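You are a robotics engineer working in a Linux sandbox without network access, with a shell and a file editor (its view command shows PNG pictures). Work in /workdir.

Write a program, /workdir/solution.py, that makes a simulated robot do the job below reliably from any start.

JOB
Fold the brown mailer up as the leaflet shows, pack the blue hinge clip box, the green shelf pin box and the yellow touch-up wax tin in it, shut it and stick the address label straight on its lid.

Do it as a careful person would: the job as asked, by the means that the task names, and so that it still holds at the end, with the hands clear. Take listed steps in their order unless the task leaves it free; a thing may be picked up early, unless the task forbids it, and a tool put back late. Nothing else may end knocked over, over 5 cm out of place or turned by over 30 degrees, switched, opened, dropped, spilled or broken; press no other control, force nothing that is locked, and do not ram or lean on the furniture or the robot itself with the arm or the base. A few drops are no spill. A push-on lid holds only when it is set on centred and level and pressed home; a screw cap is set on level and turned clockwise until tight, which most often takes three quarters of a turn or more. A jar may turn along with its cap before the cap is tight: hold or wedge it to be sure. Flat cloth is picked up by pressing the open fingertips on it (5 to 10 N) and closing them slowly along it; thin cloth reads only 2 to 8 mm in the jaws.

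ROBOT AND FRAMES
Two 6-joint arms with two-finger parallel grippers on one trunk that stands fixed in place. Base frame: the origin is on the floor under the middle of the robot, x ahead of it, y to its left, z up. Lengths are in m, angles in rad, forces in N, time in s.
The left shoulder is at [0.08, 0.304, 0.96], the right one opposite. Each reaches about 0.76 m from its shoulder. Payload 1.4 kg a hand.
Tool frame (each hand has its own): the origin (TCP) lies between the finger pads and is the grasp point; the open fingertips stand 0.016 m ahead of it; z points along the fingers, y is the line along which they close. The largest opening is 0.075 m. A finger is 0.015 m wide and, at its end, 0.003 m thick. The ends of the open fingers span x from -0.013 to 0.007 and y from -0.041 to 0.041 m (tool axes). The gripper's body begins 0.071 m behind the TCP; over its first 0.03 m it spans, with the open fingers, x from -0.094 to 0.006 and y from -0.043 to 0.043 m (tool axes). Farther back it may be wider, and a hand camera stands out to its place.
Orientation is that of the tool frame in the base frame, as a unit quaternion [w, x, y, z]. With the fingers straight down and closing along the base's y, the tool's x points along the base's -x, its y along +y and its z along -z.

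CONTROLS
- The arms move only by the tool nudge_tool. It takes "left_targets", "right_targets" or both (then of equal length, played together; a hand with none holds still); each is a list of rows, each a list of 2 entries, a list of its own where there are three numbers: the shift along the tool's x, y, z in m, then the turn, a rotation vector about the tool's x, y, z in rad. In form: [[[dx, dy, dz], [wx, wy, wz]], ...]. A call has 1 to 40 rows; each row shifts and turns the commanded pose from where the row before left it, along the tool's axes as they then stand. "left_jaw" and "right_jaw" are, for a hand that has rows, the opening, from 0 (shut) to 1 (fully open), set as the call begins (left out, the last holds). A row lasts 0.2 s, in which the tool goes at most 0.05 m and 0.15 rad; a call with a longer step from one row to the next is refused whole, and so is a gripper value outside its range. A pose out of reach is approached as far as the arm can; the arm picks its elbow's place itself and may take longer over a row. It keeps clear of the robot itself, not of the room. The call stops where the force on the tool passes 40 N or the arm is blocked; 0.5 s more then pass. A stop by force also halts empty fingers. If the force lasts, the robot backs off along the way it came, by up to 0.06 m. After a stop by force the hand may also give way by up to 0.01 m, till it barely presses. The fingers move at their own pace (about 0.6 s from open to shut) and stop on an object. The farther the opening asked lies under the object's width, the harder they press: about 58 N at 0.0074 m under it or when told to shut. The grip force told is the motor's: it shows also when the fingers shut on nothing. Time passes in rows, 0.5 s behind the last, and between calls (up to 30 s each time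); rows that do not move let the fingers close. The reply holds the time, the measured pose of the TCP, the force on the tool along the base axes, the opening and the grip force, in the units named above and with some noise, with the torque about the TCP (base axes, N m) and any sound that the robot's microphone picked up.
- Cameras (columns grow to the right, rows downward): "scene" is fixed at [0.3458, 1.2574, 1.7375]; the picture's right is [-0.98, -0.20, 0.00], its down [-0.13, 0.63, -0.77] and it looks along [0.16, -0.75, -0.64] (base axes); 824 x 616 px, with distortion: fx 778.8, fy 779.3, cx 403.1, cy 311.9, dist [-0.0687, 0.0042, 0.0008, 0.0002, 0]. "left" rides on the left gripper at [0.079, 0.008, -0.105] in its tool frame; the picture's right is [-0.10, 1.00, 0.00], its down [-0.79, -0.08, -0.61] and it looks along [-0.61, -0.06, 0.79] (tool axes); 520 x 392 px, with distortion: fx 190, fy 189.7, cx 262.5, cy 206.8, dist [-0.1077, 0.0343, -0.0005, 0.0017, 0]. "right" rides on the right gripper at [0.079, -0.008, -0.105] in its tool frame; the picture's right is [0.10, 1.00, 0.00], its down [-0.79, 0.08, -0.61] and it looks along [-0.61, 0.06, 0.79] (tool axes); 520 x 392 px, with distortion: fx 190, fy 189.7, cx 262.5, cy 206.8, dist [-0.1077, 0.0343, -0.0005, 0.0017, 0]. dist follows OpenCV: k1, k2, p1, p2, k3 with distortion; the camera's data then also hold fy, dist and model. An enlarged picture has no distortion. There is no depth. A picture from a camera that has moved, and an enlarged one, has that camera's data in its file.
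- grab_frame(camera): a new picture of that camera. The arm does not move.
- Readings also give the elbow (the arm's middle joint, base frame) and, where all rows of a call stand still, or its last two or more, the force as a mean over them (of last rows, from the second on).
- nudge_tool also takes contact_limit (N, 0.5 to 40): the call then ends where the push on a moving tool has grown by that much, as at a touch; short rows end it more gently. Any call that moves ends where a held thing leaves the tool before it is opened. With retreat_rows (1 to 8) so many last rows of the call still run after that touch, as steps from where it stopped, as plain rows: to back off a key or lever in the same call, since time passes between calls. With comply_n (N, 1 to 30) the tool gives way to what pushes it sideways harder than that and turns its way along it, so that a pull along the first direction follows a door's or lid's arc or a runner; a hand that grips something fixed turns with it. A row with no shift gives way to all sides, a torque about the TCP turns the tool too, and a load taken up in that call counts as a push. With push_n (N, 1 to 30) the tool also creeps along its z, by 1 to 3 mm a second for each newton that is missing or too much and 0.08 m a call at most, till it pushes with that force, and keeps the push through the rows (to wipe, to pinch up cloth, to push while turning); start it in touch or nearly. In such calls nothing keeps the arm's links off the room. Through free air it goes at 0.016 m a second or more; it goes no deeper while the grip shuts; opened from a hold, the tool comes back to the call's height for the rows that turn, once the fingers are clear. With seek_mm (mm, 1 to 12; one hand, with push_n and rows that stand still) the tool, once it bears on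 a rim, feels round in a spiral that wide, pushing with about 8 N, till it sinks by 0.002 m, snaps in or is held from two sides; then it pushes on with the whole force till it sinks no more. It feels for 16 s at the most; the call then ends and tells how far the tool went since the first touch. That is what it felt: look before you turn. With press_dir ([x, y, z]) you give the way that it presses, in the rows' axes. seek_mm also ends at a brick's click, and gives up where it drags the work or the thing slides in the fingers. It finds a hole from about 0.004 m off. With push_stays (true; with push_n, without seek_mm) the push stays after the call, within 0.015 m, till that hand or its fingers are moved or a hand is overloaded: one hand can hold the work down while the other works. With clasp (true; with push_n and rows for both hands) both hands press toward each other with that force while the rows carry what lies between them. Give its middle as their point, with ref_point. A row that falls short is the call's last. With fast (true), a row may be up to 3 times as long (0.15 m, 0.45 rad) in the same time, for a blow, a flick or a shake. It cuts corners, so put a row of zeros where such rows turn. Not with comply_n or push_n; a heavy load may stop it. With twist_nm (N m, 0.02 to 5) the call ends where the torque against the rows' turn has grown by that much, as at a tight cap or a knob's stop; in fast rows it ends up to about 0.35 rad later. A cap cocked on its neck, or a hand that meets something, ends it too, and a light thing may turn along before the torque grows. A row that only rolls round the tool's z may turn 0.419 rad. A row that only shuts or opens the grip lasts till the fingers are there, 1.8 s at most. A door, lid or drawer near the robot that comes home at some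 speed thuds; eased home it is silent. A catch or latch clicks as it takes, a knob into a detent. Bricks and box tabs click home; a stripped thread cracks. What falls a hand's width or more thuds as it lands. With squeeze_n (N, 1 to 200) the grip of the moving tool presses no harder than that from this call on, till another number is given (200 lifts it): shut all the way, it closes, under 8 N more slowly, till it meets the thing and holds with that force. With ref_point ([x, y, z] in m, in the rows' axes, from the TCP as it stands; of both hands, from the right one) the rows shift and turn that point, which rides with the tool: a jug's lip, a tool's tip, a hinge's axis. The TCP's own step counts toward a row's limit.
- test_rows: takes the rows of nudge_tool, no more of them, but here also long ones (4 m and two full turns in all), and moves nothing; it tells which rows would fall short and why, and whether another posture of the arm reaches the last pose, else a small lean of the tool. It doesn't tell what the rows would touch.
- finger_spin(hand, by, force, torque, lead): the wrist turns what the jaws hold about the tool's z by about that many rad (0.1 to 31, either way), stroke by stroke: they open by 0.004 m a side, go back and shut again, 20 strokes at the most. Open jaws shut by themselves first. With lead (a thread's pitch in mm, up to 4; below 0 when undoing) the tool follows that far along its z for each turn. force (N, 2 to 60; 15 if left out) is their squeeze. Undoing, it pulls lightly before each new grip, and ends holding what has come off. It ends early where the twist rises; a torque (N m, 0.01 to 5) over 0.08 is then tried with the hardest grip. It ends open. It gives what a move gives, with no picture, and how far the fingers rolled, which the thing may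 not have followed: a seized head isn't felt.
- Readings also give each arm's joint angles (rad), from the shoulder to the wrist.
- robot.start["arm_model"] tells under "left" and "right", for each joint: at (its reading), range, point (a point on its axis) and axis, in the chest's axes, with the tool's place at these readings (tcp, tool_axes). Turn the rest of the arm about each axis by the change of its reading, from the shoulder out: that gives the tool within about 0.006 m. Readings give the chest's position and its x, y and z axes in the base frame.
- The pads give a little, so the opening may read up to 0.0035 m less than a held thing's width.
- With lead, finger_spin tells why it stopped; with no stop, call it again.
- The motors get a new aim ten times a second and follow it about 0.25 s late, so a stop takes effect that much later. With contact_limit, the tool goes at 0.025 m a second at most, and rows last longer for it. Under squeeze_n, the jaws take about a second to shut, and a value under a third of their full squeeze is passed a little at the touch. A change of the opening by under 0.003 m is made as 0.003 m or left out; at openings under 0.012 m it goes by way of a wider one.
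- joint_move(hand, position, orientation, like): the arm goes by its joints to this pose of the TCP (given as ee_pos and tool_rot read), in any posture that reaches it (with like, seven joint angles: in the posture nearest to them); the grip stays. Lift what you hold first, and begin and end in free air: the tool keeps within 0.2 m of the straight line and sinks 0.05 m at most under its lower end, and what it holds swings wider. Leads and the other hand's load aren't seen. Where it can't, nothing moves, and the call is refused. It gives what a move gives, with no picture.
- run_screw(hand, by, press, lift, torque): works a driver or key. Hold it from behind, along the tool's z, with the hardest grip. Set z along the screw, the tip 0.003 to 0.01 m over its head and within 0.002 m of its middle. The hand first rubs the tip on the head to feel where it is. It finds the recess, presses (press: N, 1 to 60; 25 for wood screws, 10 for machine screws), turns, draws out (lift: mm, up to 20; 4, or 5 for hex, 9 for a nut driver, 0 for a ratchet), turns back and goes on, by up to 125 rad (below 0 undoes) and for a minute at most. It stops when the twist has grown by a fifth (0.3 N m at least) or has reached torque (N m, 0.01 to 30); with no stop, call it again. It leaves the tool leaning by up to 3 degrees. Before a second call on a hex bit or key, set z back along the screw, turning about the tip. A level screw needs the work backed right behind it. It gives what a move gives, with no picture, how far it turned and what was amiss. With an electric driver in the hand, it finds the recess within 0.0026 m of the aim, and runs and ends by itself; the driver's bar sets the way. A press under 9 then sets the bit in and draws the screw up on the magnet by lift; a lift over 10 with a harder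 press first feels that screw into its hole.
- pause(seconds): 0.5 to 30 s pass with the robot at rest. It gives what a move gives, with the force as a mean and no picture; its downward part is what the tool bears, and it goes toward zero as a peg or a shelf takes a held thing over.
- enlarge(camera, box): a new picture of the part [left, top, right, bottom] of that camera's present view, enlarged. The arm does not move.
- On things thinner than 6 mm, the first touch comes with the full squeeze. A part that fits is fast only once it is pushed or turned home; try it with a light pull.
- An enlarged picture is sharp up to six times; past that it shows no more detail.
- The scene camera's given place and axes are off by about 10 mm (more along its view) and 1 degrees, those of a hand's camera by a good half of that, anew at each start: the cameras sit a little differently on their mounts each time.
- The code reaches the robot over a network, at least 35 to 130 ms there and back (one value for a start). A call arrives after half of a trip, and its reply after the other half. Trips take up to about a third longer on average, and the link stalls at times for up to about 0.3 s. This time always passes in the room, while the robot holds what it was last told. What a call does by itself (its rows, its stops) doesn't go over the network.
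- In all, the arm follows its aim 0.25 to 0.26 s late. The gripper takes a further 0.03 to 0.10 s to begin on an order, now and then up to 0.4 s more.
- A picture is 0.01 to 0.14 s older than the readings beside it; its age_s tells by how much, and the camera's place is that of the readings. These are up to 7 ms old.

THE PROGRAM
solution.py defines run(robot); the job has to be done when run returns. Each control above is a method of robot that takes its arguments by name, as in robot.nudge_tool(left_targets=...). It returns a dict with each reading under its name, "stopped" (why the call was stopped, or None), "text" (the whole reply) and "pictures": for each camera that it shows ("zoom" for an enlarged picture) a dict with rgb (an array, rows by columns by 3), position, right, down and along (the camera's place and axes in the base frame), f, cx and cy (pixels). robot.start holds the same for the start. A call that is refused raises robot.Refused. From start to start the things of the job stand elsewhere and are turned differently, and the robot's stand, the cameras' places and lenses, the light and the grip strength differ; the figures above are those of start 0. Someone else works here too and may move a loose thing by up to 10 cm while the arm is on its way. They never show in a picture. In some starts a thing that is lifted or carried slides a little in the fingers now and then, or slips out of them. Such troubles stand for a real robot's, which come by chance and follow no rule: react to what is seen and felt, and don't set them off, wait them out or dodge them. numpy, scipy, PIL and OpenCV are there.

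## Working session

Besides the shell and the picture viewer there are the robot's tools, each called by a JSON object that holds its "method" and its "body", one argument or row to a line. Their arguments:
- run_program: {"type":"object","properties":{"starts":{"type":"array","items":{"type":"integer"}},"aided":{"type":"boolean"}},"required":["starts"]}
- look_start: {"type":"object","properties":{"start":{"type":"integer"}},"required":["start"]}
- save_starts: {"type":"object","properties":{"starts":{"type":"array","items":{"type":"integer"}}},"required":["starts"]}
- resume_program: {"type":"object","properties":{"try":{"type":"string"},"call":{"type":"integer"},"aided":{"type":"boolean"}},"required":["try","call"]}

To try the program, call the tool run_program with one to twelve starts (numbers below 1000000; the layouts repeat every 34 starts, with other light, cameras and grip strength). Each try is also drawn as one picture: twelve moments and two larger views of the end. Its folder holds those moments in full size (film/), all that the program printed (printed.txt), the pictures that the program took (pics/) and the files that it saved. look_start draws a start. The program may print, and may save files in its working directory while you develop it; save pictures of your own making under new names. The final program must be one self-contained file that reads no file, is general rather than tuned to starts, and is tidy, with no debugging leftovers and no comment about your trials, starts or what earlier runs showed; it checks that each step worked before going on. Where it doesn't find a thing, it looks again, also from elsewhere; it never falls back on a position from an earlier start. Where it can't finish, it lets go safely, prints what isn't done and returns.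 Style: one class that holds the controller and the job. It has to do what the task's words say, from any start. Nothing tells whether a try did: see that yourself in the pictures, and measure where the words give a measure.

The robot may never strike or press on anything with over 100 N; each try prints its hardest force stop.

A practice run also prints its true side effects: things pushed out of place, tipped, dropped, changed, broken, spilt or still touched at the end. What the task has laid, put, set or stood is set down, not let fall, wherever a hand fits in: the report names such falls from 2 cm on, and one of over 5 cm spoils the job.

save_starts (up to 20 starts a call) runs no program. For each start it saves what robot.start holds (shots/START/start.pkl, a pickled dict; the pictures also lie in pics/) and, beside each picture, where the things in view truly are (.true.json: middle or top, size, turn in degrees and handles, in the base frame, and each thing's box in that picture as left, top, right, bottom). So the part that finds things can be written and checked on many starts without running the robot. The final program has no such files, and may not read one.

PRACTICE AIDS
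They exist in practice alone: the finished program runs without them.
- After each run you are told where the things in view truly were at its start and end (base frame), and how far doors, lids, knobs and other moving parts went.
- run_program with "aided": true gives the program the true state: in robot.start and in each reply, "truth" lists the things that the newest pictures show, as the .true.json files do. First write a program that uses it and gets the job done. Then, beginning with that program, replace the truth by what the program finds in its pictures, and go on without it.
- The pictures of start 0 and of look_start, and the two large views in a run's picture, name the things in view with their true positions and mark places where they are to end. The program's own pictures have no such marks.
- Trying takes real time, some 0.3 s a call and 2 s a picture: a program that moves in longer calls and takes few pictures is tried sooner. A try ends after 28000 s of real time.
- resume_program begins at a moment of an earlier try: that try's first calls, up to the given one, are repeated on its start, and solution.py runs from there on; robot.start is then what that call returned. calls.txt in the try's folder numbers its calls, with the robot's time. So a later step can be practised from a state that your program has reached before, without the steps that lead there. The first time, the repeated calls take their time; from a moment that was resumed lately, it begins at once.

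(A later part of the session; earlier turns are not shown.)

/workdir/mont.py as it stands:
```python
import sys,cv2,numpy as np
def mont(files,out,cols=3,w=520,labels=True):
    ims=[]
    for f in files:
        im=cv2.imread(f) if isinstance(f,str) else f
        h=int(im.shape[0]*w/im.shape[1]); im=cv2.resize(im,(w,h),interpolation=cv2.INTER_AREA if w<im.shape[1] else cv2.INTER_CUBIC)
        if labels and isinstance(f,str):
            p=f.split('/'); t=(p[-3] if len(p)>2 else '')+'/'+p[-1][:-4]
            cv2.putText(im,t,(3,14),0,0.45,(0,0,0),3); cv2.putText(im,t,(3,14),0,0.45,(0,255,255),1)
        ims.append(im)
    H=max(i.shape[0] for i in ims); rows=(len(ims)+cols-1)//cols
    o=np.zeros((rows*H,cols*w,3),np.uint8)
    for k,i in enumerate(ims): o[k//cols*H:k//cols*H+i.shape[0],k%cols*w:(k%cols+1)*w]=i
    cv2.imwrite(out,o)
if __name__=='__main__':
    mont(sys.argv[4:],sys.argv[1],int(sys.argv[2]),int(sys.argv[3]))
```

View /workdir/v/a.png

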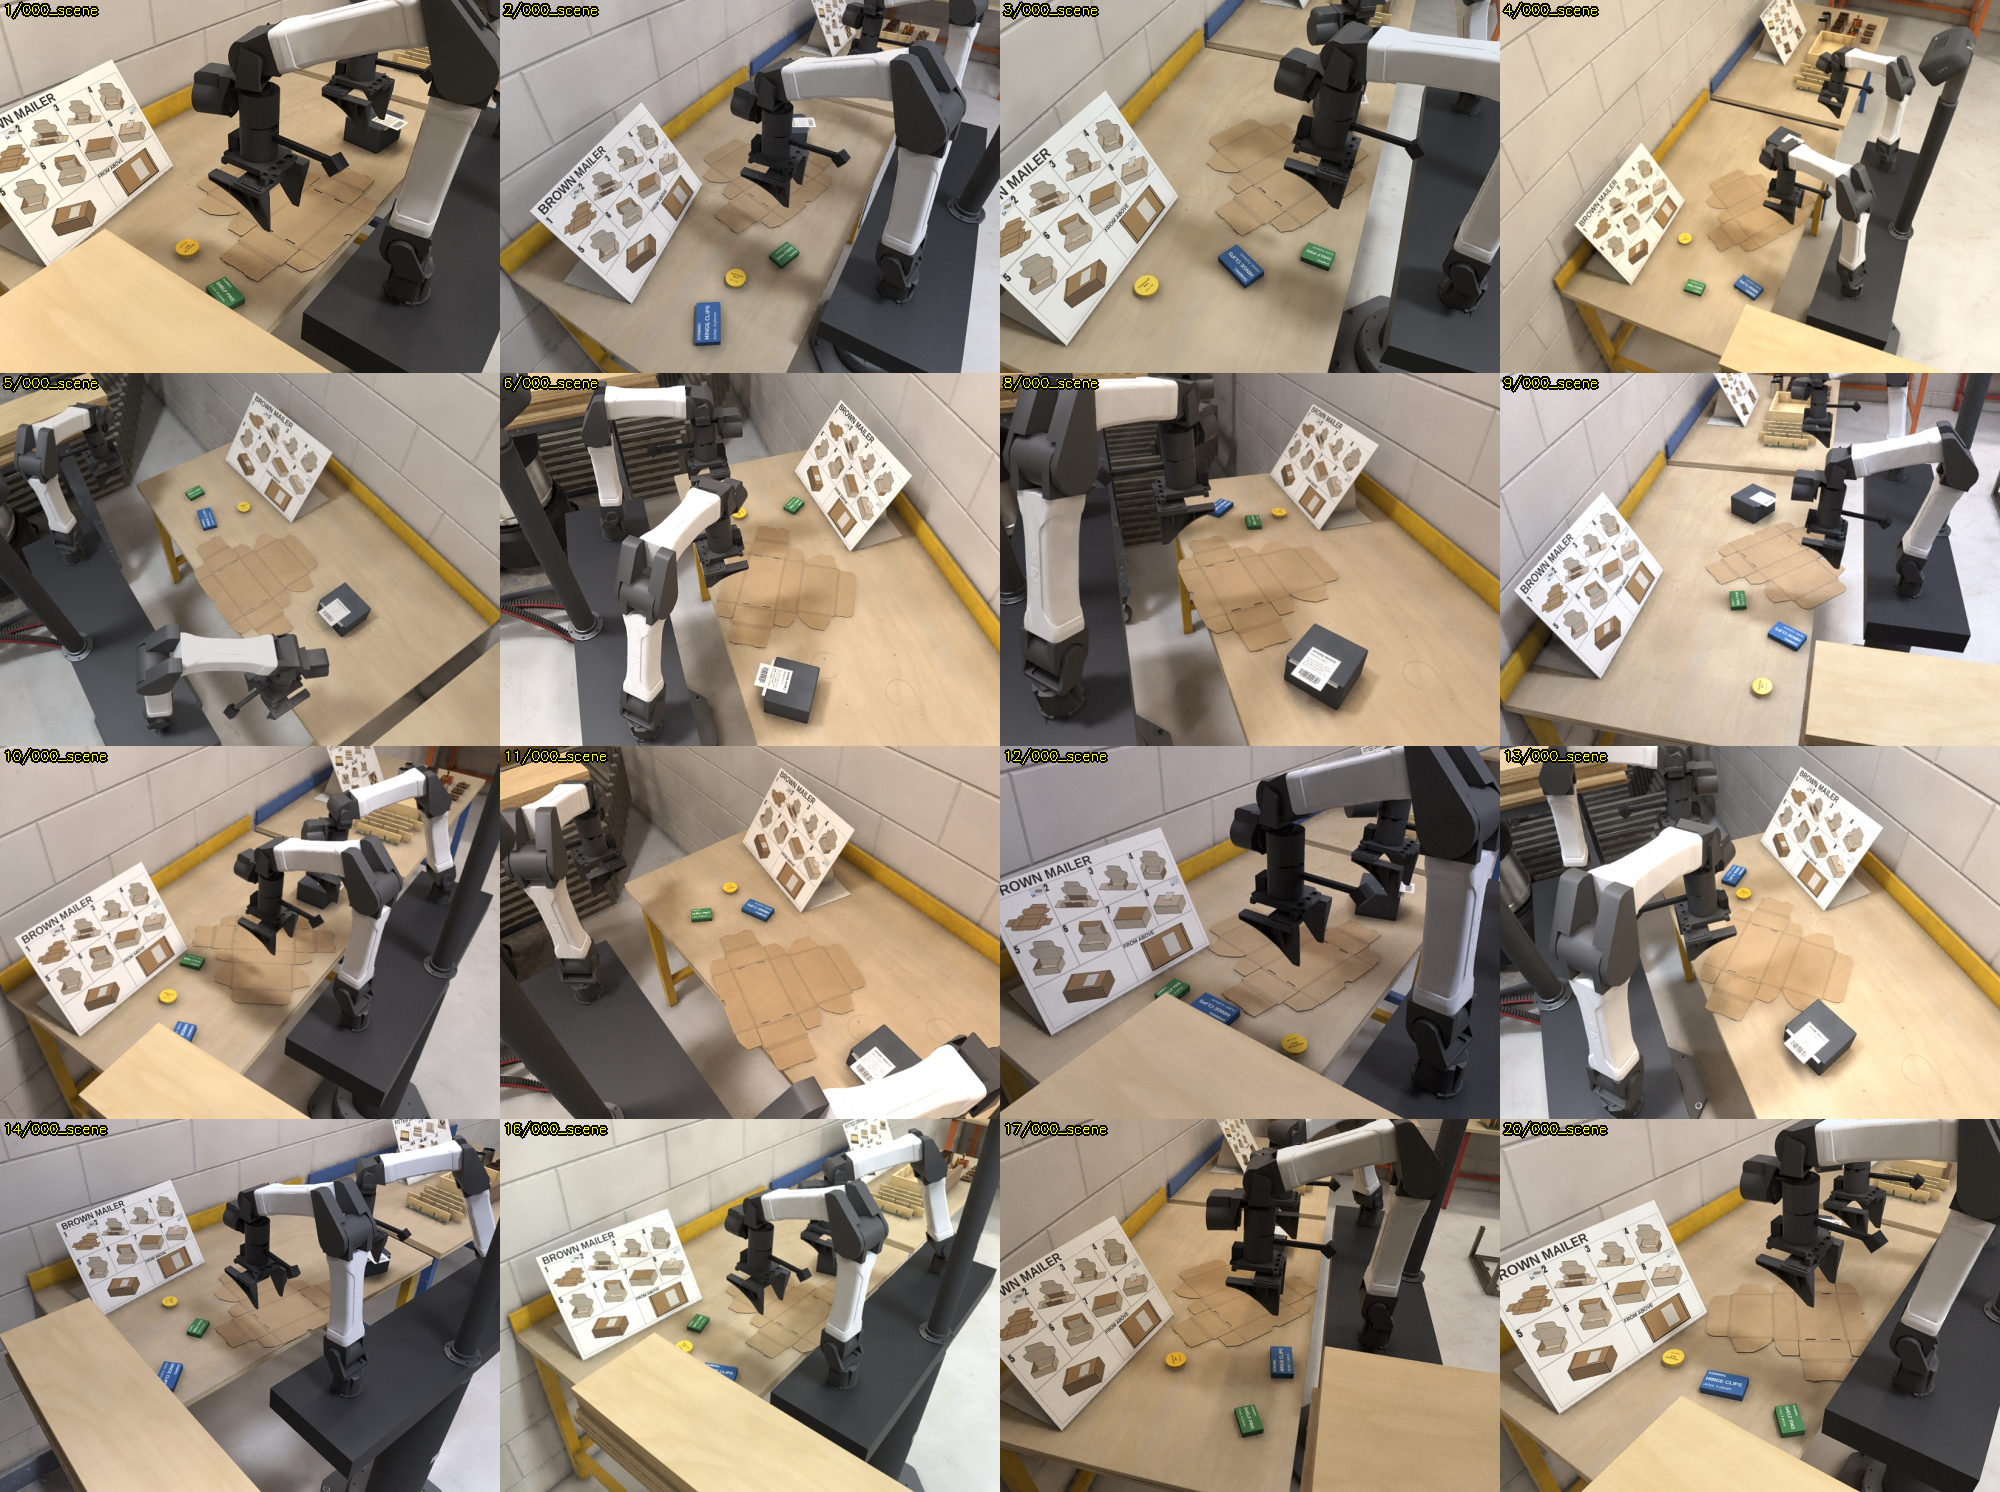

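```bash
cd /workdir; cat > solution.py <<'E'
def run(robot):
    for box in ([0,150,190,290],[130,130,320,270],[0,250,190,390],[160,220,350,360],[40,310,230,450],[180,280,370,420]):
        r=robot.enlarge(camera="scene",box=box)
E
python3 - <<'E'
import json,pickle
import numpy as np
P={}
for s in range(34):
    T={}
    for c in ('left','right','scene'):
        for t in json.load(open(f'/workdir/shots/{s}/pics/000_{c}.true.json'))['things']: T[t['name']]=t
    m=T['brown mailer']; a=np.radians(m['yaw']); 
    for n,t in T.items():
        if 'front wall' in n: a=np.arctan2(-t['axis'][1],-t['axis'][0]) if 0 else a
    R=np.array([[np.cos(a),-np.sin(a),0],[np.sin(a),np.cos(a),0],[0,0,1]]); c=np.array(m['centre'])
    for n,t in T.items():
        if n.startswith('brown'):
            for k in ('centre','pivot','top'):
                if k in t: P.setdefault((n,k),[]).append(R.T@(np.array(t[k])-c))
            if 'handles' in t: P.setdefault((n,'handle'),[]).append(R.T@(np.array(t['handles'][0])-c))
            if 'axis' in t: P.setdefault((n,'axis'),[]).append(R.T@(np.array(t['axis'])))
            if 'shut_open' in t: P.setdefault((n,'shut'),[]).append(np.array(t['shut_open']+[t['now']]))
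        else: P.setdefault((n,'size'),[]).append(np.array(t.get('size',[0,0,0])))
    if s<34: print(s,m['foot_top_z'],end='; ')
print()
for k in sorted(P): print(k,len(P[k]),np.round(np.mean(P[k],0),4),np.round(np.std(P[k],0),4))
E
```

```text
0 [0.74, 0.743]; 1 [0.74, 0.743]; 2 [0.74, 0.743]; 3 [0.74, 0.743]; 4 [0.74, 0.743]; 5 [0.74, 0.743]; 6 [0.74, 0.743]; 7 [0.74, 0.743]; 8 [0.74, 0.743]; 9 [0.74, 0.743]; 10 [0.74, 0.743]; 11 [0.74, 0.743]; 12 [0.74, 0.743]; 13 [0.74, 0.743]; 14 [0.74, 0.743]; 15 [0.74, 0.743]; 16 [0.74, 0.743]; 17 [0.74, 0.743]; 18 [0.74, 0.743]; 19 [0.74, 0.743]; 20 [0.74, 0.743]; 21 [0.74, 0.743]; 22 [0.74, 0.743]; 23 [0.74, 0.743]; 24 [0.74, 0.743]; 25 [0.74, 0.743]; 26 [0.74, 0.743]; 27 [0.74, 0.743]; 28 [0.74, 0.743]; 29 [0.74, 0.743]; 30 [0.74, 0.743]; 31 [0.74, 0.743]; 32 [0.74, 0.743]; 33 [0.74, 0.743]; 
('address label', 'size') 34 [0.06 0.08 0.  ] [0. 0. 0.]
('blue hinge clip box', 'size') 34 [0.09  0.052 0.018] [0. 0. 0.]
('brown mailer', 'centre') 34 [0. 0. 0.] [0. 0. 0.]
('brown mailer back wall', 'axis') 14 [1.0011e+00 7.0000e-04 0.0000e+00] [0.002  0.0056 0.    ]
('brown mailer back wall', 'centre') 14 [0.0002 0.0851 0.    ] [0.0006 0.0004 0.    ]
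('brown mailer back wall', 'pivot') 14 [0.0001 0.0554 0.    ] [0.0004 0.0005 0.    ]
('brown mailer back wall', 'shut') 14 [90.  0.  0.] [0. 0. 0.]
('brown mailer front wall', 'axis') 29 [-1.0006 -0.0016  0.    ] [0.003  0.0053 0.    ]
('brown mailer front wall', 'centre') 29 [ 0.0001 -0.0847  0.    ] [0.0005 0.0004 0.    ]
('brown mailer front wall', 'pivot') 29 [ 0.0001 -0.0555  0.    ] [0.0004 0.0004 0.    ]
('brown mailer front wall', 'shut') 29 [90.  0.  0.] [0. 0. 0.]
('brown mailer inside', 'top') 34 [0.0001 0.004  0.002 ] [0.0004 0.0003 0.0002]
('brown mailer left back ear', 'axis') 11 [-0.003   1.0014  0.    ] [0.005  0.0038 0.    ]
('brown mailer left back ear', 'centre') 11 [-0.1194  0.0833  0.    ] [0.0005 0.0007 0.    ]
('brown mailer left back ear', 'handle') 11 [-0.1383  0.0794  0.    ] [0.0005 0.0007 0.    ]
('brown mailer left back ear', 'pivot') 11 [-0.0947  0.0855  0.    ] [0.0003 0.0006 0.    ]
('brown mailer left back ear', 'shut') 11 [90.  0.  0.] [0. 0. 0.]
('brown mailer left front ear', 'axis') 31 [-0.0023  1.0007  0.    ] [0.0054 0.003  0.    ]
('brown mailer left front ear', 'centre') 31 [-0.1193 -0.0839  0.    ] [0.0005 0.0007 0.    ]
('brown mailer left front ear', 'handle') 31 [-0.1382 -0.08    0.    ] [0.0006 0.0006 0.    ]
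('brown mailer left front ear', 'pivot') 31 [-0.0947 -0.086   0.    ] [0.0005 0.0006 0.    ]
('brown mailer left front ear', 'shut') 31 [90.  0.  0.] [0. 0. 0.]
('brown mailer left inner wall', 'axis') 23 [-0.0033  1.0007  0.    ] [0.005  0.0032 0.    ]
('brown mailer left inner wall', 'centre') 23 [-0.193  -0.0005  0.    ] [0.0004 0.0009 0.    ]
('brown mailer left inner wall', 'handle') 23 [-0.2144 -0.0006  0.    ] [0.0004 0.001  0.    ]
('brown mailer left inner wall', 'pivot') 23 [-0.1642 -0.0004  0.    ] [0.0004 0.0008 0.    ]
('brown mailer left inner wall', 'shut') 23 [90.  0.  0.] [0. 0. 0.]
('brown mailer left lid wing', 'axis') 3 [-0.0047  1.0008  0.    ] [0.0061 0.0025 0.    ]
('brown mailer left lid wing', 'centre') 3 [-0.1086  0.1688  0.    ] [0.0009 0.0009 0.    ]
('brown mailer left lid wing', 'handle') 3 [-0.1297  0.1797  0.    ] [0.0012 0.0008 0.    ]
('brown mailer left lid wing', 'pivot') 3 [-0.0874  0.1663  0.    ] [0.0011 0.0009 0.    ]
('brown mailer left lid wing', 'shut') 3 [90.  0.  0.] [0. 0. 0.]
('brown mailer left outer wall', 'axis') 26 [-0.0023  1.0004  0.    ] [0.0056 0.0031 0.    ]
('brown mailer left outer wall', 'centre') 26 [-0.1279 -0.0002  0.    ] [0.0004 0.0007 0.    ]
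('brown mailer left outer wall', 'pivot') 26 [-0.0982 -0.0002  0.    ] [0.0003 0.0005 0.    ]
('brown mailer left outer wall', 'shut') 26 [90.  0.  0.] [0. 0. 0.]
('brown mailer left wall top', 'axis') 24 [-0.0026  1.0001  0.    ] [0.0053 0.0031 0.    ]
('brown mailer left wall top', 'centre') 24 [-0.1609 -0.0003  0.    ] [0.0004 0.0008 0.    ]
('brown mailer left wall top', 'pivot') 24 [-0.1573 -0.0002  0.    ] [0.0003 0.0007 0.    ]
('brown mailer left wall top', 'shut') 24 [90.  0.  0.] [0. 0. 0.]
('brown mailer lid', 'axis') 4 [1.0007 0.0049 0.    ] [0.0021 0.0064 0.    ]
('brown mailer lid', 'centre') 4 [-0.0003  0.1684  0.    ] [0.0011 0.0005 0.    ]
('brown mailer lid', 'pivot') 4 [-0.0004  0.1145  0.    ] [0.0006 0.0004 0.    ]
('brown mailer lid', 'shut') 4 [90.  0.  0.] [0. 0. 0.]
('brown mailer right back ear', 'axis') 19 [ 0.0011 -1.0009  0.    ] [0.0054 0.002  0.    ]
('brown mailer right back ear', 'centre') 19 [0.1193 0.0836 0.    ] [0.0007 0.0007 0.    ]
('brown mailer right back ear', 'handle') 19 [0.1383 0.0798 0.    ] [0.0005 0.0009 0.    ]
('brown mailer right back ear', 'pivot') 19 [0.0948 0.0858 0.    ] [0.0007 0.0006 0.    ]
('brown mailer right back ear', 'shut') 19 [90.  0.  0.] [0. 0. 0.]
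('brown mailer right front ear', 'axis') 31 [ 0.0012 -1.0005  0.    ] [0.0054 0.0029 0.    ]
('brown mailer right front ear', 'centre') 31 [ 0.1195 -0.0835  0.    ] [0.0005 0.0006 0.    ]
('brown mailer right front ear', 'handle') 31 [ 0.1386 -0.0797  0.    ] [0.0005 0.0008 0.    ]
('brown mailer right front ear', 'pivot') 31 [ 0.0949 -0.0856  0.    ] [0.0005 0.0006 0.    ]
('brown mailer right front ear', 'shut') 31 [90.  0.  0.] [0. 0. 0.]
('brown mailer right inner wall', 'axis') 29 [ 0.0013 -1.0005  0.    ] [0.0056 0.0029 0.    ]
('brown mailer right inner wall', 'centre') 29 [0.1932 0.0003 0.    ] [0.0004 0.0011 0.    ]
('brown mailer right inner wall', 'handle') 29 [0.2144 0.0003 0.    ] [0.0005 0.0011 0.    ]
('brown mailer right inner wall', 'pivot') 29 [0.1642 0.0003 0.    ] [0.0004 0.0009 0.    ]
('brown mailer right inner wall', 'shut') 29 [90.  0.  0.] [0. 0. 0.]
('brown mailer right lid wing', 'axis') 8 [ 0.0017 -1.0015  0.    ] [0.0059 0.002  0.    ]
('brown mailer right lid wing', 'centre') 8 [0.1085 0.1689 0.    ] [0.001  0.0007 0.    ]
('brown mailer right lid wing', 'handle') 8 [0.129  0.1805 0.    ] [0.0009 0.0008 0.    ]
('brown mailer right lid wing', 'pivot') 8 [0.0869 0.1666 0.    ] [0.001  0.0005 0.    ]
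('brown mailer right lid wing', 'shut') 8 [90.  0.  0.] [0. 0. 0.]
('brown mailer right outer wall', 'axis') 29 [ 0.0013 -1.0004  0.    ] [0.0056 0.0028 0.    ]
('brown mailer right outer wall', 'centre') 29 [0.128  0.0002 0.    ] [0.0004 0.0008 0.    ]
('brown mailer right outer wall', 'pivot') 29 [0.0983 0.0002 0.    ] [0.0005 0.0007 0.    ]
('brown mailer right outer wall', 'shut') 29 [90.  0.  0.] [0. 0. 0.]
('brown mailer right wall top', 'axis') 30 [ 0.0014 -1.0005  0.    ] [0.0055 0.0029 0.    ]
('brown mailer right wall top', 'centre') 30 [0.1609 0.0002 0.    ] [0.0004 0.0009 0.    ]
('brown mailer right wall top', 'pivot') 30 [0.1574 0.0003 0.    ] [0.0004 0.0009 0.    ]
('brown mailer right wall top', 'shut') 30 [90.  0.  0.] [0. 0. 0.]
('brown mailer tuck flap', 'axis') 2 [1.0014 0.0081 0.    ] [0.0028 0.0047 0.    ]
('brown mailer tuck flap', 'centre') 2 [-0.0015  0.248   0.    ] [0.     0.0005 0.    ]
('brown mailer tuck flap', 'handle') 2 [-0.0019  0.2662  0.    ] [0.0001 0.0004 0.    ]
('brown mailer tuck flap', 'pivot') 2 [-0.0015  0.2219  0.    ] [0.0002 0.0006 0.    ]
('brown mailer tuck flap', 'shut') 2 [90.  0.  0.] [0. 0. 0.]
('green shelf pin box', 'size') 34 [0.064 0.044 0.016] [0. 0. 0.]
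('label feeder', 'size') 16 [0.12  0.118 0.075] [0. 0. 0.]
('yellow touch-up wax tin', 'size') 34 [0.048 0.048 0.016] [0. 0. 0.]
```

{"method": "run_program", "body": {
  "starts": [12]
}}

```text
start 12: the program ran to its end; ended at 1 s after 6 calls; force stops 0; side effects: none; picture: runs/004_start12/film.png
truly, at the start (base frame, m): brown mailer middle [0.423, 0.019, 0.741], turned -101.0 degrees; blue hinge clip box middle [0.485, 0.284, 0.749], turned 0.0 degrees; brown mailer inside top [0.427, 0.019, 0.743], turned -101.0 degrees; green shelf pin box middle [0.593, 0.292, 0.748], turned -86.0 degrees; yellow touch-up wax tin middle [0.307, 0.27, 0.748], turned 59.0 degrees; address label middle [0.356, -0.33, 0.815], turned -72.0 degrees; brown mailer right front ear middle [0.319, -0.083, 0.741], turned to -0.0 degrees (shut 90.0, open 0.0); brown mailer left front ear middle [0.363, 0.152, 0.741], turned to -0.0 degrees (shut 90.0, open 0.0); brown mailer front wall middle [0.34, 0.035, 0.741], turned to 0.0 degrees (shut 90.0, open 0.0); brown mailer right outer wall middle [0.4, -0.106, 0.741], turned to -0.0 degrees (shut 90.0, open 0.0); brown mailer right wall top middle [0.394, -0.139, 0.741], turned to 0.0 degrees (shut 90.0, open 0.0); brown mailer left inner wall middle [0.459, 0.209, 0.741], turned to 0.0 degrees (shut 90.0, open 0.0); brown mailer left wall top middle [0.453, 0.178, 0.741], turned to 0.0 degrees (shut 90.0, open 0.0); brown mailer right inner wall middle [0.388, -0.17, 0.741], turned to 0.0 degrees (shut 90.0, open 0.0); brown mailer left outer wall middle [0.447, 0.145, 0.741], turned to -0.0 degrees (shut 90.0, open 0.0); brown mailer right back ear middle [0.484, -0.113, 0.741], turned to 0.0 degrees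 (shut 90.0, open 0.0)
truly, at the end (base frame, m): brown mailer middle [0.423, 0.019, 0.741], turned -101.0 degrees; blue hinge clip box middle [0.485, 0.284, 0.749], turned 0.0 degrees; brown mailer inside top [0.427, 0.019, 0.743], turned -101.0 degrees; green shelf pin box middle [0.593, 0.292, 0.748], turned -86.0 degrees; yellow touch-up wax tin middle [0.307, 0.27, 0.748], turned 59.0 degrees; address label middle [0.356, -0.33, 0.815], turned -72.0 degrees; brown mailer right front ear middle [0.319, -0.083, 0.741], turned to -0.0 degrees (shut 90.0, open 0.0); brown mailer left front ear middle [0.363, 0.152, 0.741], turned to -0.0 degrees (shut 90.0, open 0.0); brown mailer front wall middle [0.34, 0.035, 0.741], turned to 0.0 degrees (shut 90.0, open 0.0); brown mailer right outer wall middle [0.4, -0.106, 0.741], turned to -0.0 degrees (shut 90.0, open 0.0); brown mailer right wall top middle [0.394, -0.139, 0.741], turned to 0.0 degrees (shut 90.0, open 0.0); brown mailer left inner wall middle [0.459, 0.209, 0.741], turned to 0.0 degrees (shut 90.0, open 0.0); brown mailer left wall top middle [0.453, 0.178, 0.741], turned to 0.0 degrees (shut 90.0, open 0.0); brown mailer right inner wall middle [0.388, -0.17, 0.741], turned to 0.0 degrees (shut 90.0, open 0.0); brown mailer left outer wall middle [0.447, 0.145, 0.741], turned to -0.0 degrees (shut 90.0, open 0.0); brown mailer right back ear middle [0.484, -0.113, 0.741], turned to 0.0 degrees (shut 90.0, open 0.0)
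truly, parts that move: brown mailer right front ear turns from 90 (shut) to 0 (open) degrees: -0 at the start, -0 to -0 on the way, -0 at the end; brown mailer left front ear turns from 90 (shut) to 0 (open) degrees: -0 at the start, -0 to -0 on the way, -0 at the end; brown mailer front wall turns from 90 (shut) to 0 (open) degrees: 0 at the start, 0 to 0 on the way, 0 at the end; brown mailer right outer wall turns from 90 (shut) to 0 (open) degrees: -0 at the start, -0 to -0 on the way, -0 at the end; brown mailer right wall top turns from 90 (shut) to 0 (open) degrees: 0 at the start, 0 to 0 on the way, 0 at the end; brown mailer left inner wall turns from 90 (shut) to 0 (open) degrees: 0 at the start, 0 to 0 on the way, 0 at the end; brown mailer left wall top turns from 90 (shut) to 0 (open) degrees: 0 at the start, 0 to 0 on the way, 0 at the end; brown mailer right inner wall turns from 90 (shut) to 0 (open) degrees: 0 at the start, 0 to 0 on the way, 0 at the end
```

```bash
cd /workdir; python3 mont.py v/a.png 2 824 runs/004_start12/pics/00[1-6]_zoom.png
```

```text
(no output)
```

View /workdir/v/a.png

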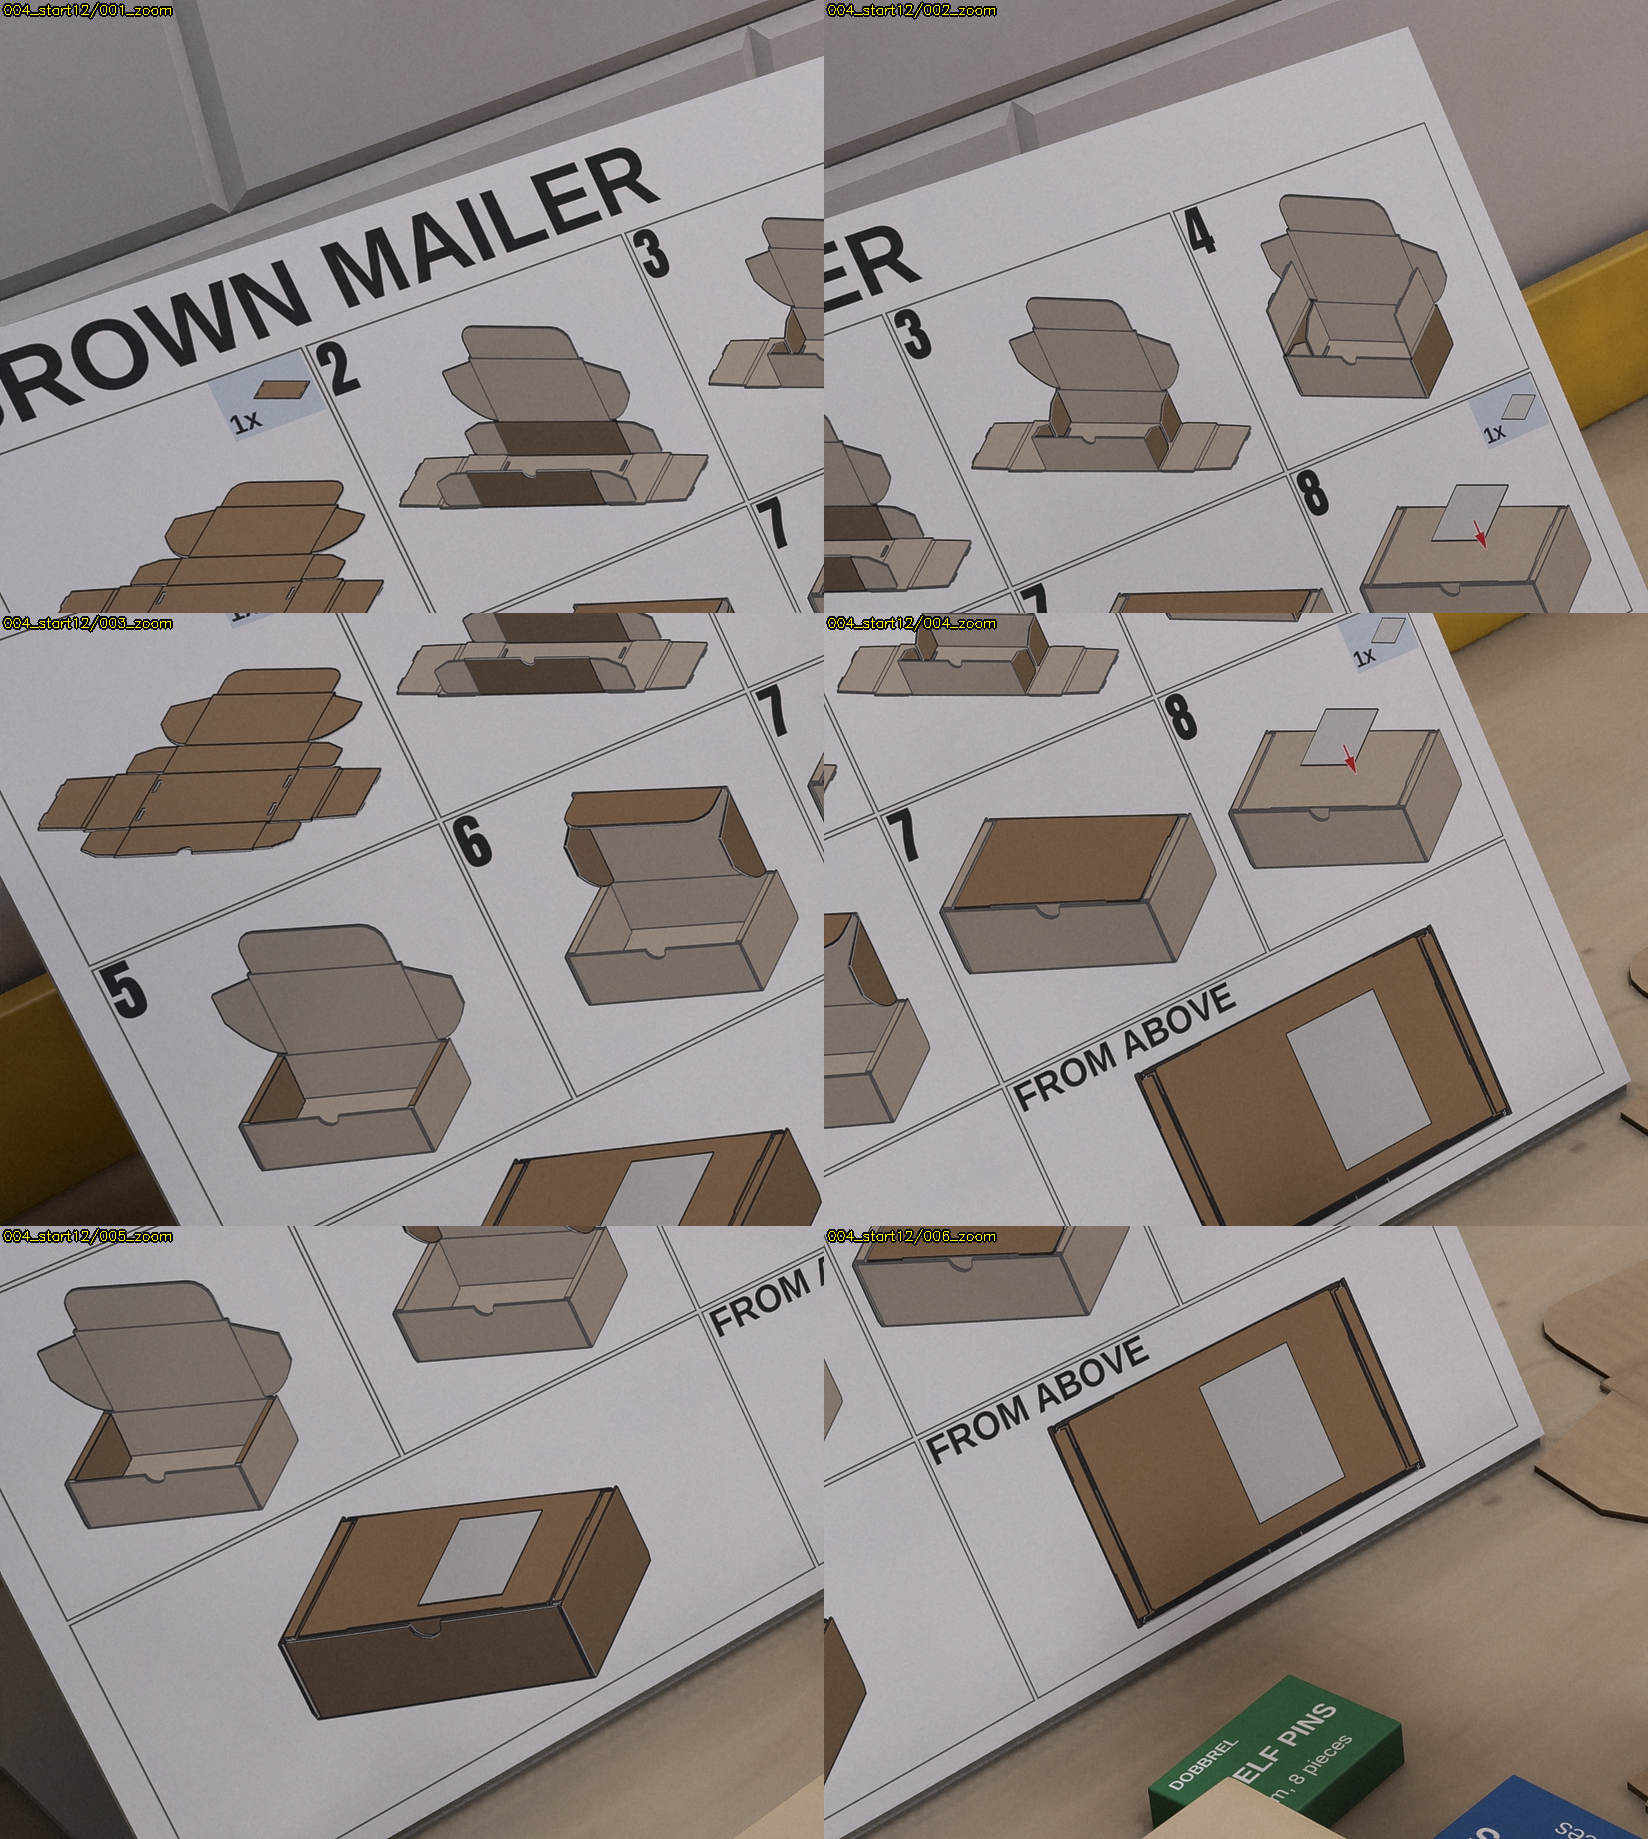

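```bash
cd /workdir
pip list 2>/dev/null | head -50; which gcc g++ cc
cat > solution.py <<'E'
import time, numpy as np
def show(tag,r,t0):
    print(tag,'wall %.2f'%(time.time()-t0),{k:v for k,v in r.items() if k not in('pictures','truth','text')},list(r.get('pictures',{}).keys()),len(r.get('truth',[])))
    print('   TEXT',r['text'])
def run(robot):
    print([a for a in dir(robot) if not a.startswith('_')])
    print(robot.start.get('truth'))
    t0=time.time(); r=robot.nudge_tool(left_targets=[[[-0.02,0,0],[0,0,0]]]*6); show('fwd',r,t0)
    print(r.get('truth'))
    t0=time.time(); r=robot.nudge_tool(left_targets=[[[0,0,0],[0,0,0]]]*2); show('zero',r,t0)
    t0=time.time(); r=robot.nudge_tool(left_targets=[[[0,0,0],[0,0,0]]]*2); show('zero',r,t0)
    t0=time.time(); r=robot.pause(seconds=1); show('pause',r,t0)
    t0=time.time(); r=robot.test_rows(left_targets=[[[-0.5,0,0],[0,0,0]]]); show('test',r,t0)
    t0=time.time(); r=robot.grab_frame(camera='left'); show('grab',r,t0)
    t0=time.time(); r=robot.enlarge(camera='scene',box=[440,240,640,420]); show('zoom',r,t0)
    print(r.get('truth'))
    t0=time.time(); r=robot.nudge_tool(left_targets=[[[0,0,0],[0,0,0.15]]]*10,left_jaw=0.0); show('turn',r,t0)
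    t0=time.time(); r=robot.enlarge(camera='scene',box=[440,240,640,420]); show('zoom',r,t0)
    t0=time.time(); r=robot.enlarge(camera='left',box=[130,100,390,296]); show('zoom',r,t0)
E
```

```text
which: no gcc in (/usr/local/sbin:/usr/local/bin:/usr/sbin:/usr/bin:/sbin:/bin)
which: no g++ in (/usr/local/sbin:/usr/local/bin:/usr/sbin:/usr/bin:/sbin:/bin)
which: no cc in (/usr/local/sbin:/usr/local/bin:/usr/sbin:/usr/bin:/sbin:/bin)
```

{"method": "run_program", "body": {
  "starts": [0],
  "aided": true
}}

```text
start 0: the program ran to its end; ended at 9 s after 10 calls; force stops 0; side effects: none; picture: runs/005_start0/film.png
truly, at the start (base frame, m): brown mailer middle [0.454, 0.119, 0.741], turned -80.0 degrees; blue hinge clip box middle [0.438, 0.566, 0.749], turned -50.0 degrees; brown mailer inside top [0.458, 0.12, 0.743], turned -80.0 degrees; green shelf pin box middle [0.557, 0.534, 0.748], turned -115.0 degrees; yellow touch-up wax tin middle [0.669, 0.442, 0.748], turned 1.0 degrees; address label middle [0.419, -0.206, 0.815], turned -62.0 degrees; brown mailer right front ear middle [0.393, -0.013, 0.741], turned to -0.0 degrees (shut 90.0, open 0.0); brown mailer front wall middle [0.371, 0.104, 0.741], turned to 0.0 degrees (shut 90.0, open 0.0); brown mailer left front ear middle [0.35, 0.222, 0.741], turned to -0.0 degrees (shut 90.0, open 0.0); brown mailer left inner wall middle [0.419, 0.309, 0.741], turned to 0.0 degrees (shut 90.0, open 0.0); brown mailer left wall top middle [0.425, 0.278, 0.741], turned to 0.0 degrees (shut 90.0, open 0.0); brown mailer right outer wall middle [0.477, -0.006, 0.741], turned to -0.0 degrees (shut 90.0, open 0.0); brown mailer left outer wall middle [0.431, 0.245, 0.741], turned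 to -0.0 degrees (shut 90.0, open 0.0); brown mailer right wall top middle [0.483, -0.039, 0.741], turned to 0.0 degrees (shut 90.0, open 0.0); brown mailer right inner wall middle [0.489, -0.071, 0.741], turned to 0.0 degrees (shut 90.0, open 0.0); label feeder middle [0.457, -0.186, 0.777], turned -62.0 degrees
truly, at the end (base frame, m): brown mailer middle [0.454, 0.119, 0.741], turned -80.0 degrees; blue hinge clip box middle [0.438, 0.566, 0.749], turned -50.0 degrees; brown mailer inside top [0.458, 0.12, 0.743], turned -80.0 degrees; green shelf pin box middle [0.557, 0.534, 0.748], turned -115.0 degrees; yellow touch-up wax tin middle [0.669, 0.442, 0.748], turned 1.0 degrees; address label middle [0.419, -0.206, 0.815], turned -62.0 degrees; brown mailer left inner wall middle [0.419, 0.309, 0.741], turned to 0.0 degrees (shut 90.0, open 0.0); brown mailer left wall top middle [0.425, 0.278, 0.741], turned to 0.0 degrees (shut 90.0, open 0.0); brown mailer right front ear middle [0.393, -0.013, 0.741], turned to -0.0 degrees (shut 90.0, open 0.0); brown mailer left outer wall middle [0.431, 0.245, 0.741], turned to -0.0 degrees (shut 90.0, open 0.0); brown mailer left front ear middle [0.35, 0.222, 0.741], turned to -0.0 degrees (shut 90.0, open 0.0); brown mailer front wall middle [0.371, 0.104, 0.741], turned to 0.0 degrees (shut 90.0, open 0.0); brown mailer left back ear middle [0.515, 0.252, 0.741], turned to 0.0 degrees (shut 90.0, open 0.0); brown mailer right outer wall middle [0.477, -0.006, 0.741], turned to -0.0 degrees (shut 90.0, open 0.0); brown mailer right wall top middle [0.483, -0.039, 0.741], turned to 0.0 degrees (shut 90.0, open 0.0); brown mailer right inner wall middle [0.489, -0.071, 0.741], turned to 0.0 degrees (shut 90.0, open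 0.0)
truly, parts that move: brown mailer right front ear turns from 90 (shut) to 0 (open) degrees: -0 at the start, -0 to -0 on the way, -0 at the end; brown mailer front wall turns from 90 (shut) to 0 (open) degrees: 0 at the start, 0 to 0 on the way, 0 at the end; brown mailer left front ear turns from 90 (shut) to 0 (open) degrees: -0 at the start, -0 to -0 on the way, -0 at the end; brown mailer left inner wall turns from 90 (shut) to 0 (open) degrees: 0 at the start, 0 to 0 on the way, 0 at the end; brown mailer left wall top turns from 90 (shut) to 0 (open) degrees: 0 at the start, 0 to 0 on the way, 0 at the end; brown mailer right outer wall turns from 90 (shut) to 0 (open) degrees: -0 at the start, -0 to -0 on the way, -0 at the end; brown mailer left outer wall turns from 90 (shut) to 0 (open) degrees: -0 at the start, -0 to -0 on the way, -0 at the end; brown mailer right wall top turns from 90 (shut) to 0 (open) degrees: 0 at the start, 0 to 0 on the way, 0 at the end
], 'moves': 'turns', 'axis': [-0.98, -0.18, 0.0], 'pivot': [0.472, 0.023, 0.741], 'now': -0.0, 'shut_open': [90.0, 0.0]}, {'name': 'brown mailer right wall top', 'centre': [0.483, -0.039, 0.741], 'moves': 'turns', 'axis': [-0.98, -0.18, 0.0], 'pivot': [0.482, -0.035, 0.741], 'now': 0.0, 'shut_open': [90.0, 0.0]}, {'name': 'brown mailer right inner wall', 'centre': [0.489, -0.071, 0.741], 'handles': [[0.493, -0.091, 0.741]], 'moves': 'turns', 'axis': [-0.98, -0.18, 0.0], 'pivot': [0.484, -0.042, 0.741], 'now': 0.0, 'shut_open': [90.0, 0.0]}]
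turn wall 1.63 {'stopped': None, 't': 8.3, 'left_ee_pos': [0.3776, 0.355, 0.952], 'left_tool_rot': [-0.004, 0.682, 0.731, -0.001], 'left_force': [4.5, 0.8, 2.1], 'left_moment': [-0.04, 0.08, 0.06], 'left_gripper_width': 0.0, 'left_grasp_force': 39.2, 'left_joint angles': [-0.031, 0.197, 0.0, 1.721, 1.23, 1.576, -1.532], 'left_elbow': [0.1322, 0.302, 1.2192], 'right_ee_pos': [0.2729, 0.0129, 0.9573], 'right_tool_rot': [0.002, -0.003, 1.0, 0.007], 'right_force': [-0.3, 0.4, 0.1], 'right_moment': [-0.02, 0.0, 0.0], 'right_gripper_width': 0.075, 'right_grasp_force': 0.0, 'right_joint angles': [0.881, 0.513, 0.0, 1.267, 1.349, 1.564, 0.876], 'right_elbow': [0.1553, -0.1841, 1.19], "left joints allow a turn about the tool's z of": [0.349, -3.84], 'chest position': [-0.0002, -0.0001, 0.9599], 'chest axes': [[1.0, 0.0, 0.0], [0.0, 1.0, 0.0], [0.0, 0.0, 1.0]]} [] 16
   TEXT t: 8.3
left_ee_pos: [0.3776, 0.355, 0.952]
left_tool_rot: [-0.004, 0.682, 0.731, -0.001]
left_force: [4.5, 0.8, 2.1]
left_moment: [-0.04, 0.08, 0.06]
left_gripper_width: 0.0
left_grasp_force: 39.2
left_joint angles: [-0.031, 0.197, 0.0, 1.721, 1.23, 1.576, -1.532]
left_elbow: [0.1322, 0.302, 1.2192]
right_ee_pos: [0.2729, 0.0129, 0.9573]
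right_tool_rot: [0.002, -0.003, 1.0, 0.007]
right_force: [-0.3, 0.4, 0.1]
right_moment: [-0.02, 0.0, 0.0]
right_gripper_width: 0.075
right_grasp_force: 0.0
right_joint angles: [0.881, 0.513, 0.0, 1.267, 1.349, 1.564, 0.876]
right_elbow: [0.1553, -0.1841, 1.19]
left joints allow a turn about the tool's z of: [0.349, -3.84]
chest position: [-0.0002, -0.0001, 0.9599]
chest axes: [[1.0, 0.0, 0.0], [0.0, 1.0, 0.0], [0.0, 0.0, 1.0]]
zoom wall 0.67 {'stopped': None, '3.38 times; it has an f, cx and cy of its own': ''} ['zoom'] 16
   TEXT 3.38 times; it has an f, cx and cy of its own
zoom wall 0.36 {'stopped': None, '1.85 times; it has an f, cx and cy of its own': ''} ['zoom'] 16
   TEXT 1.85 times; it has an f, cx and cy of its own
```

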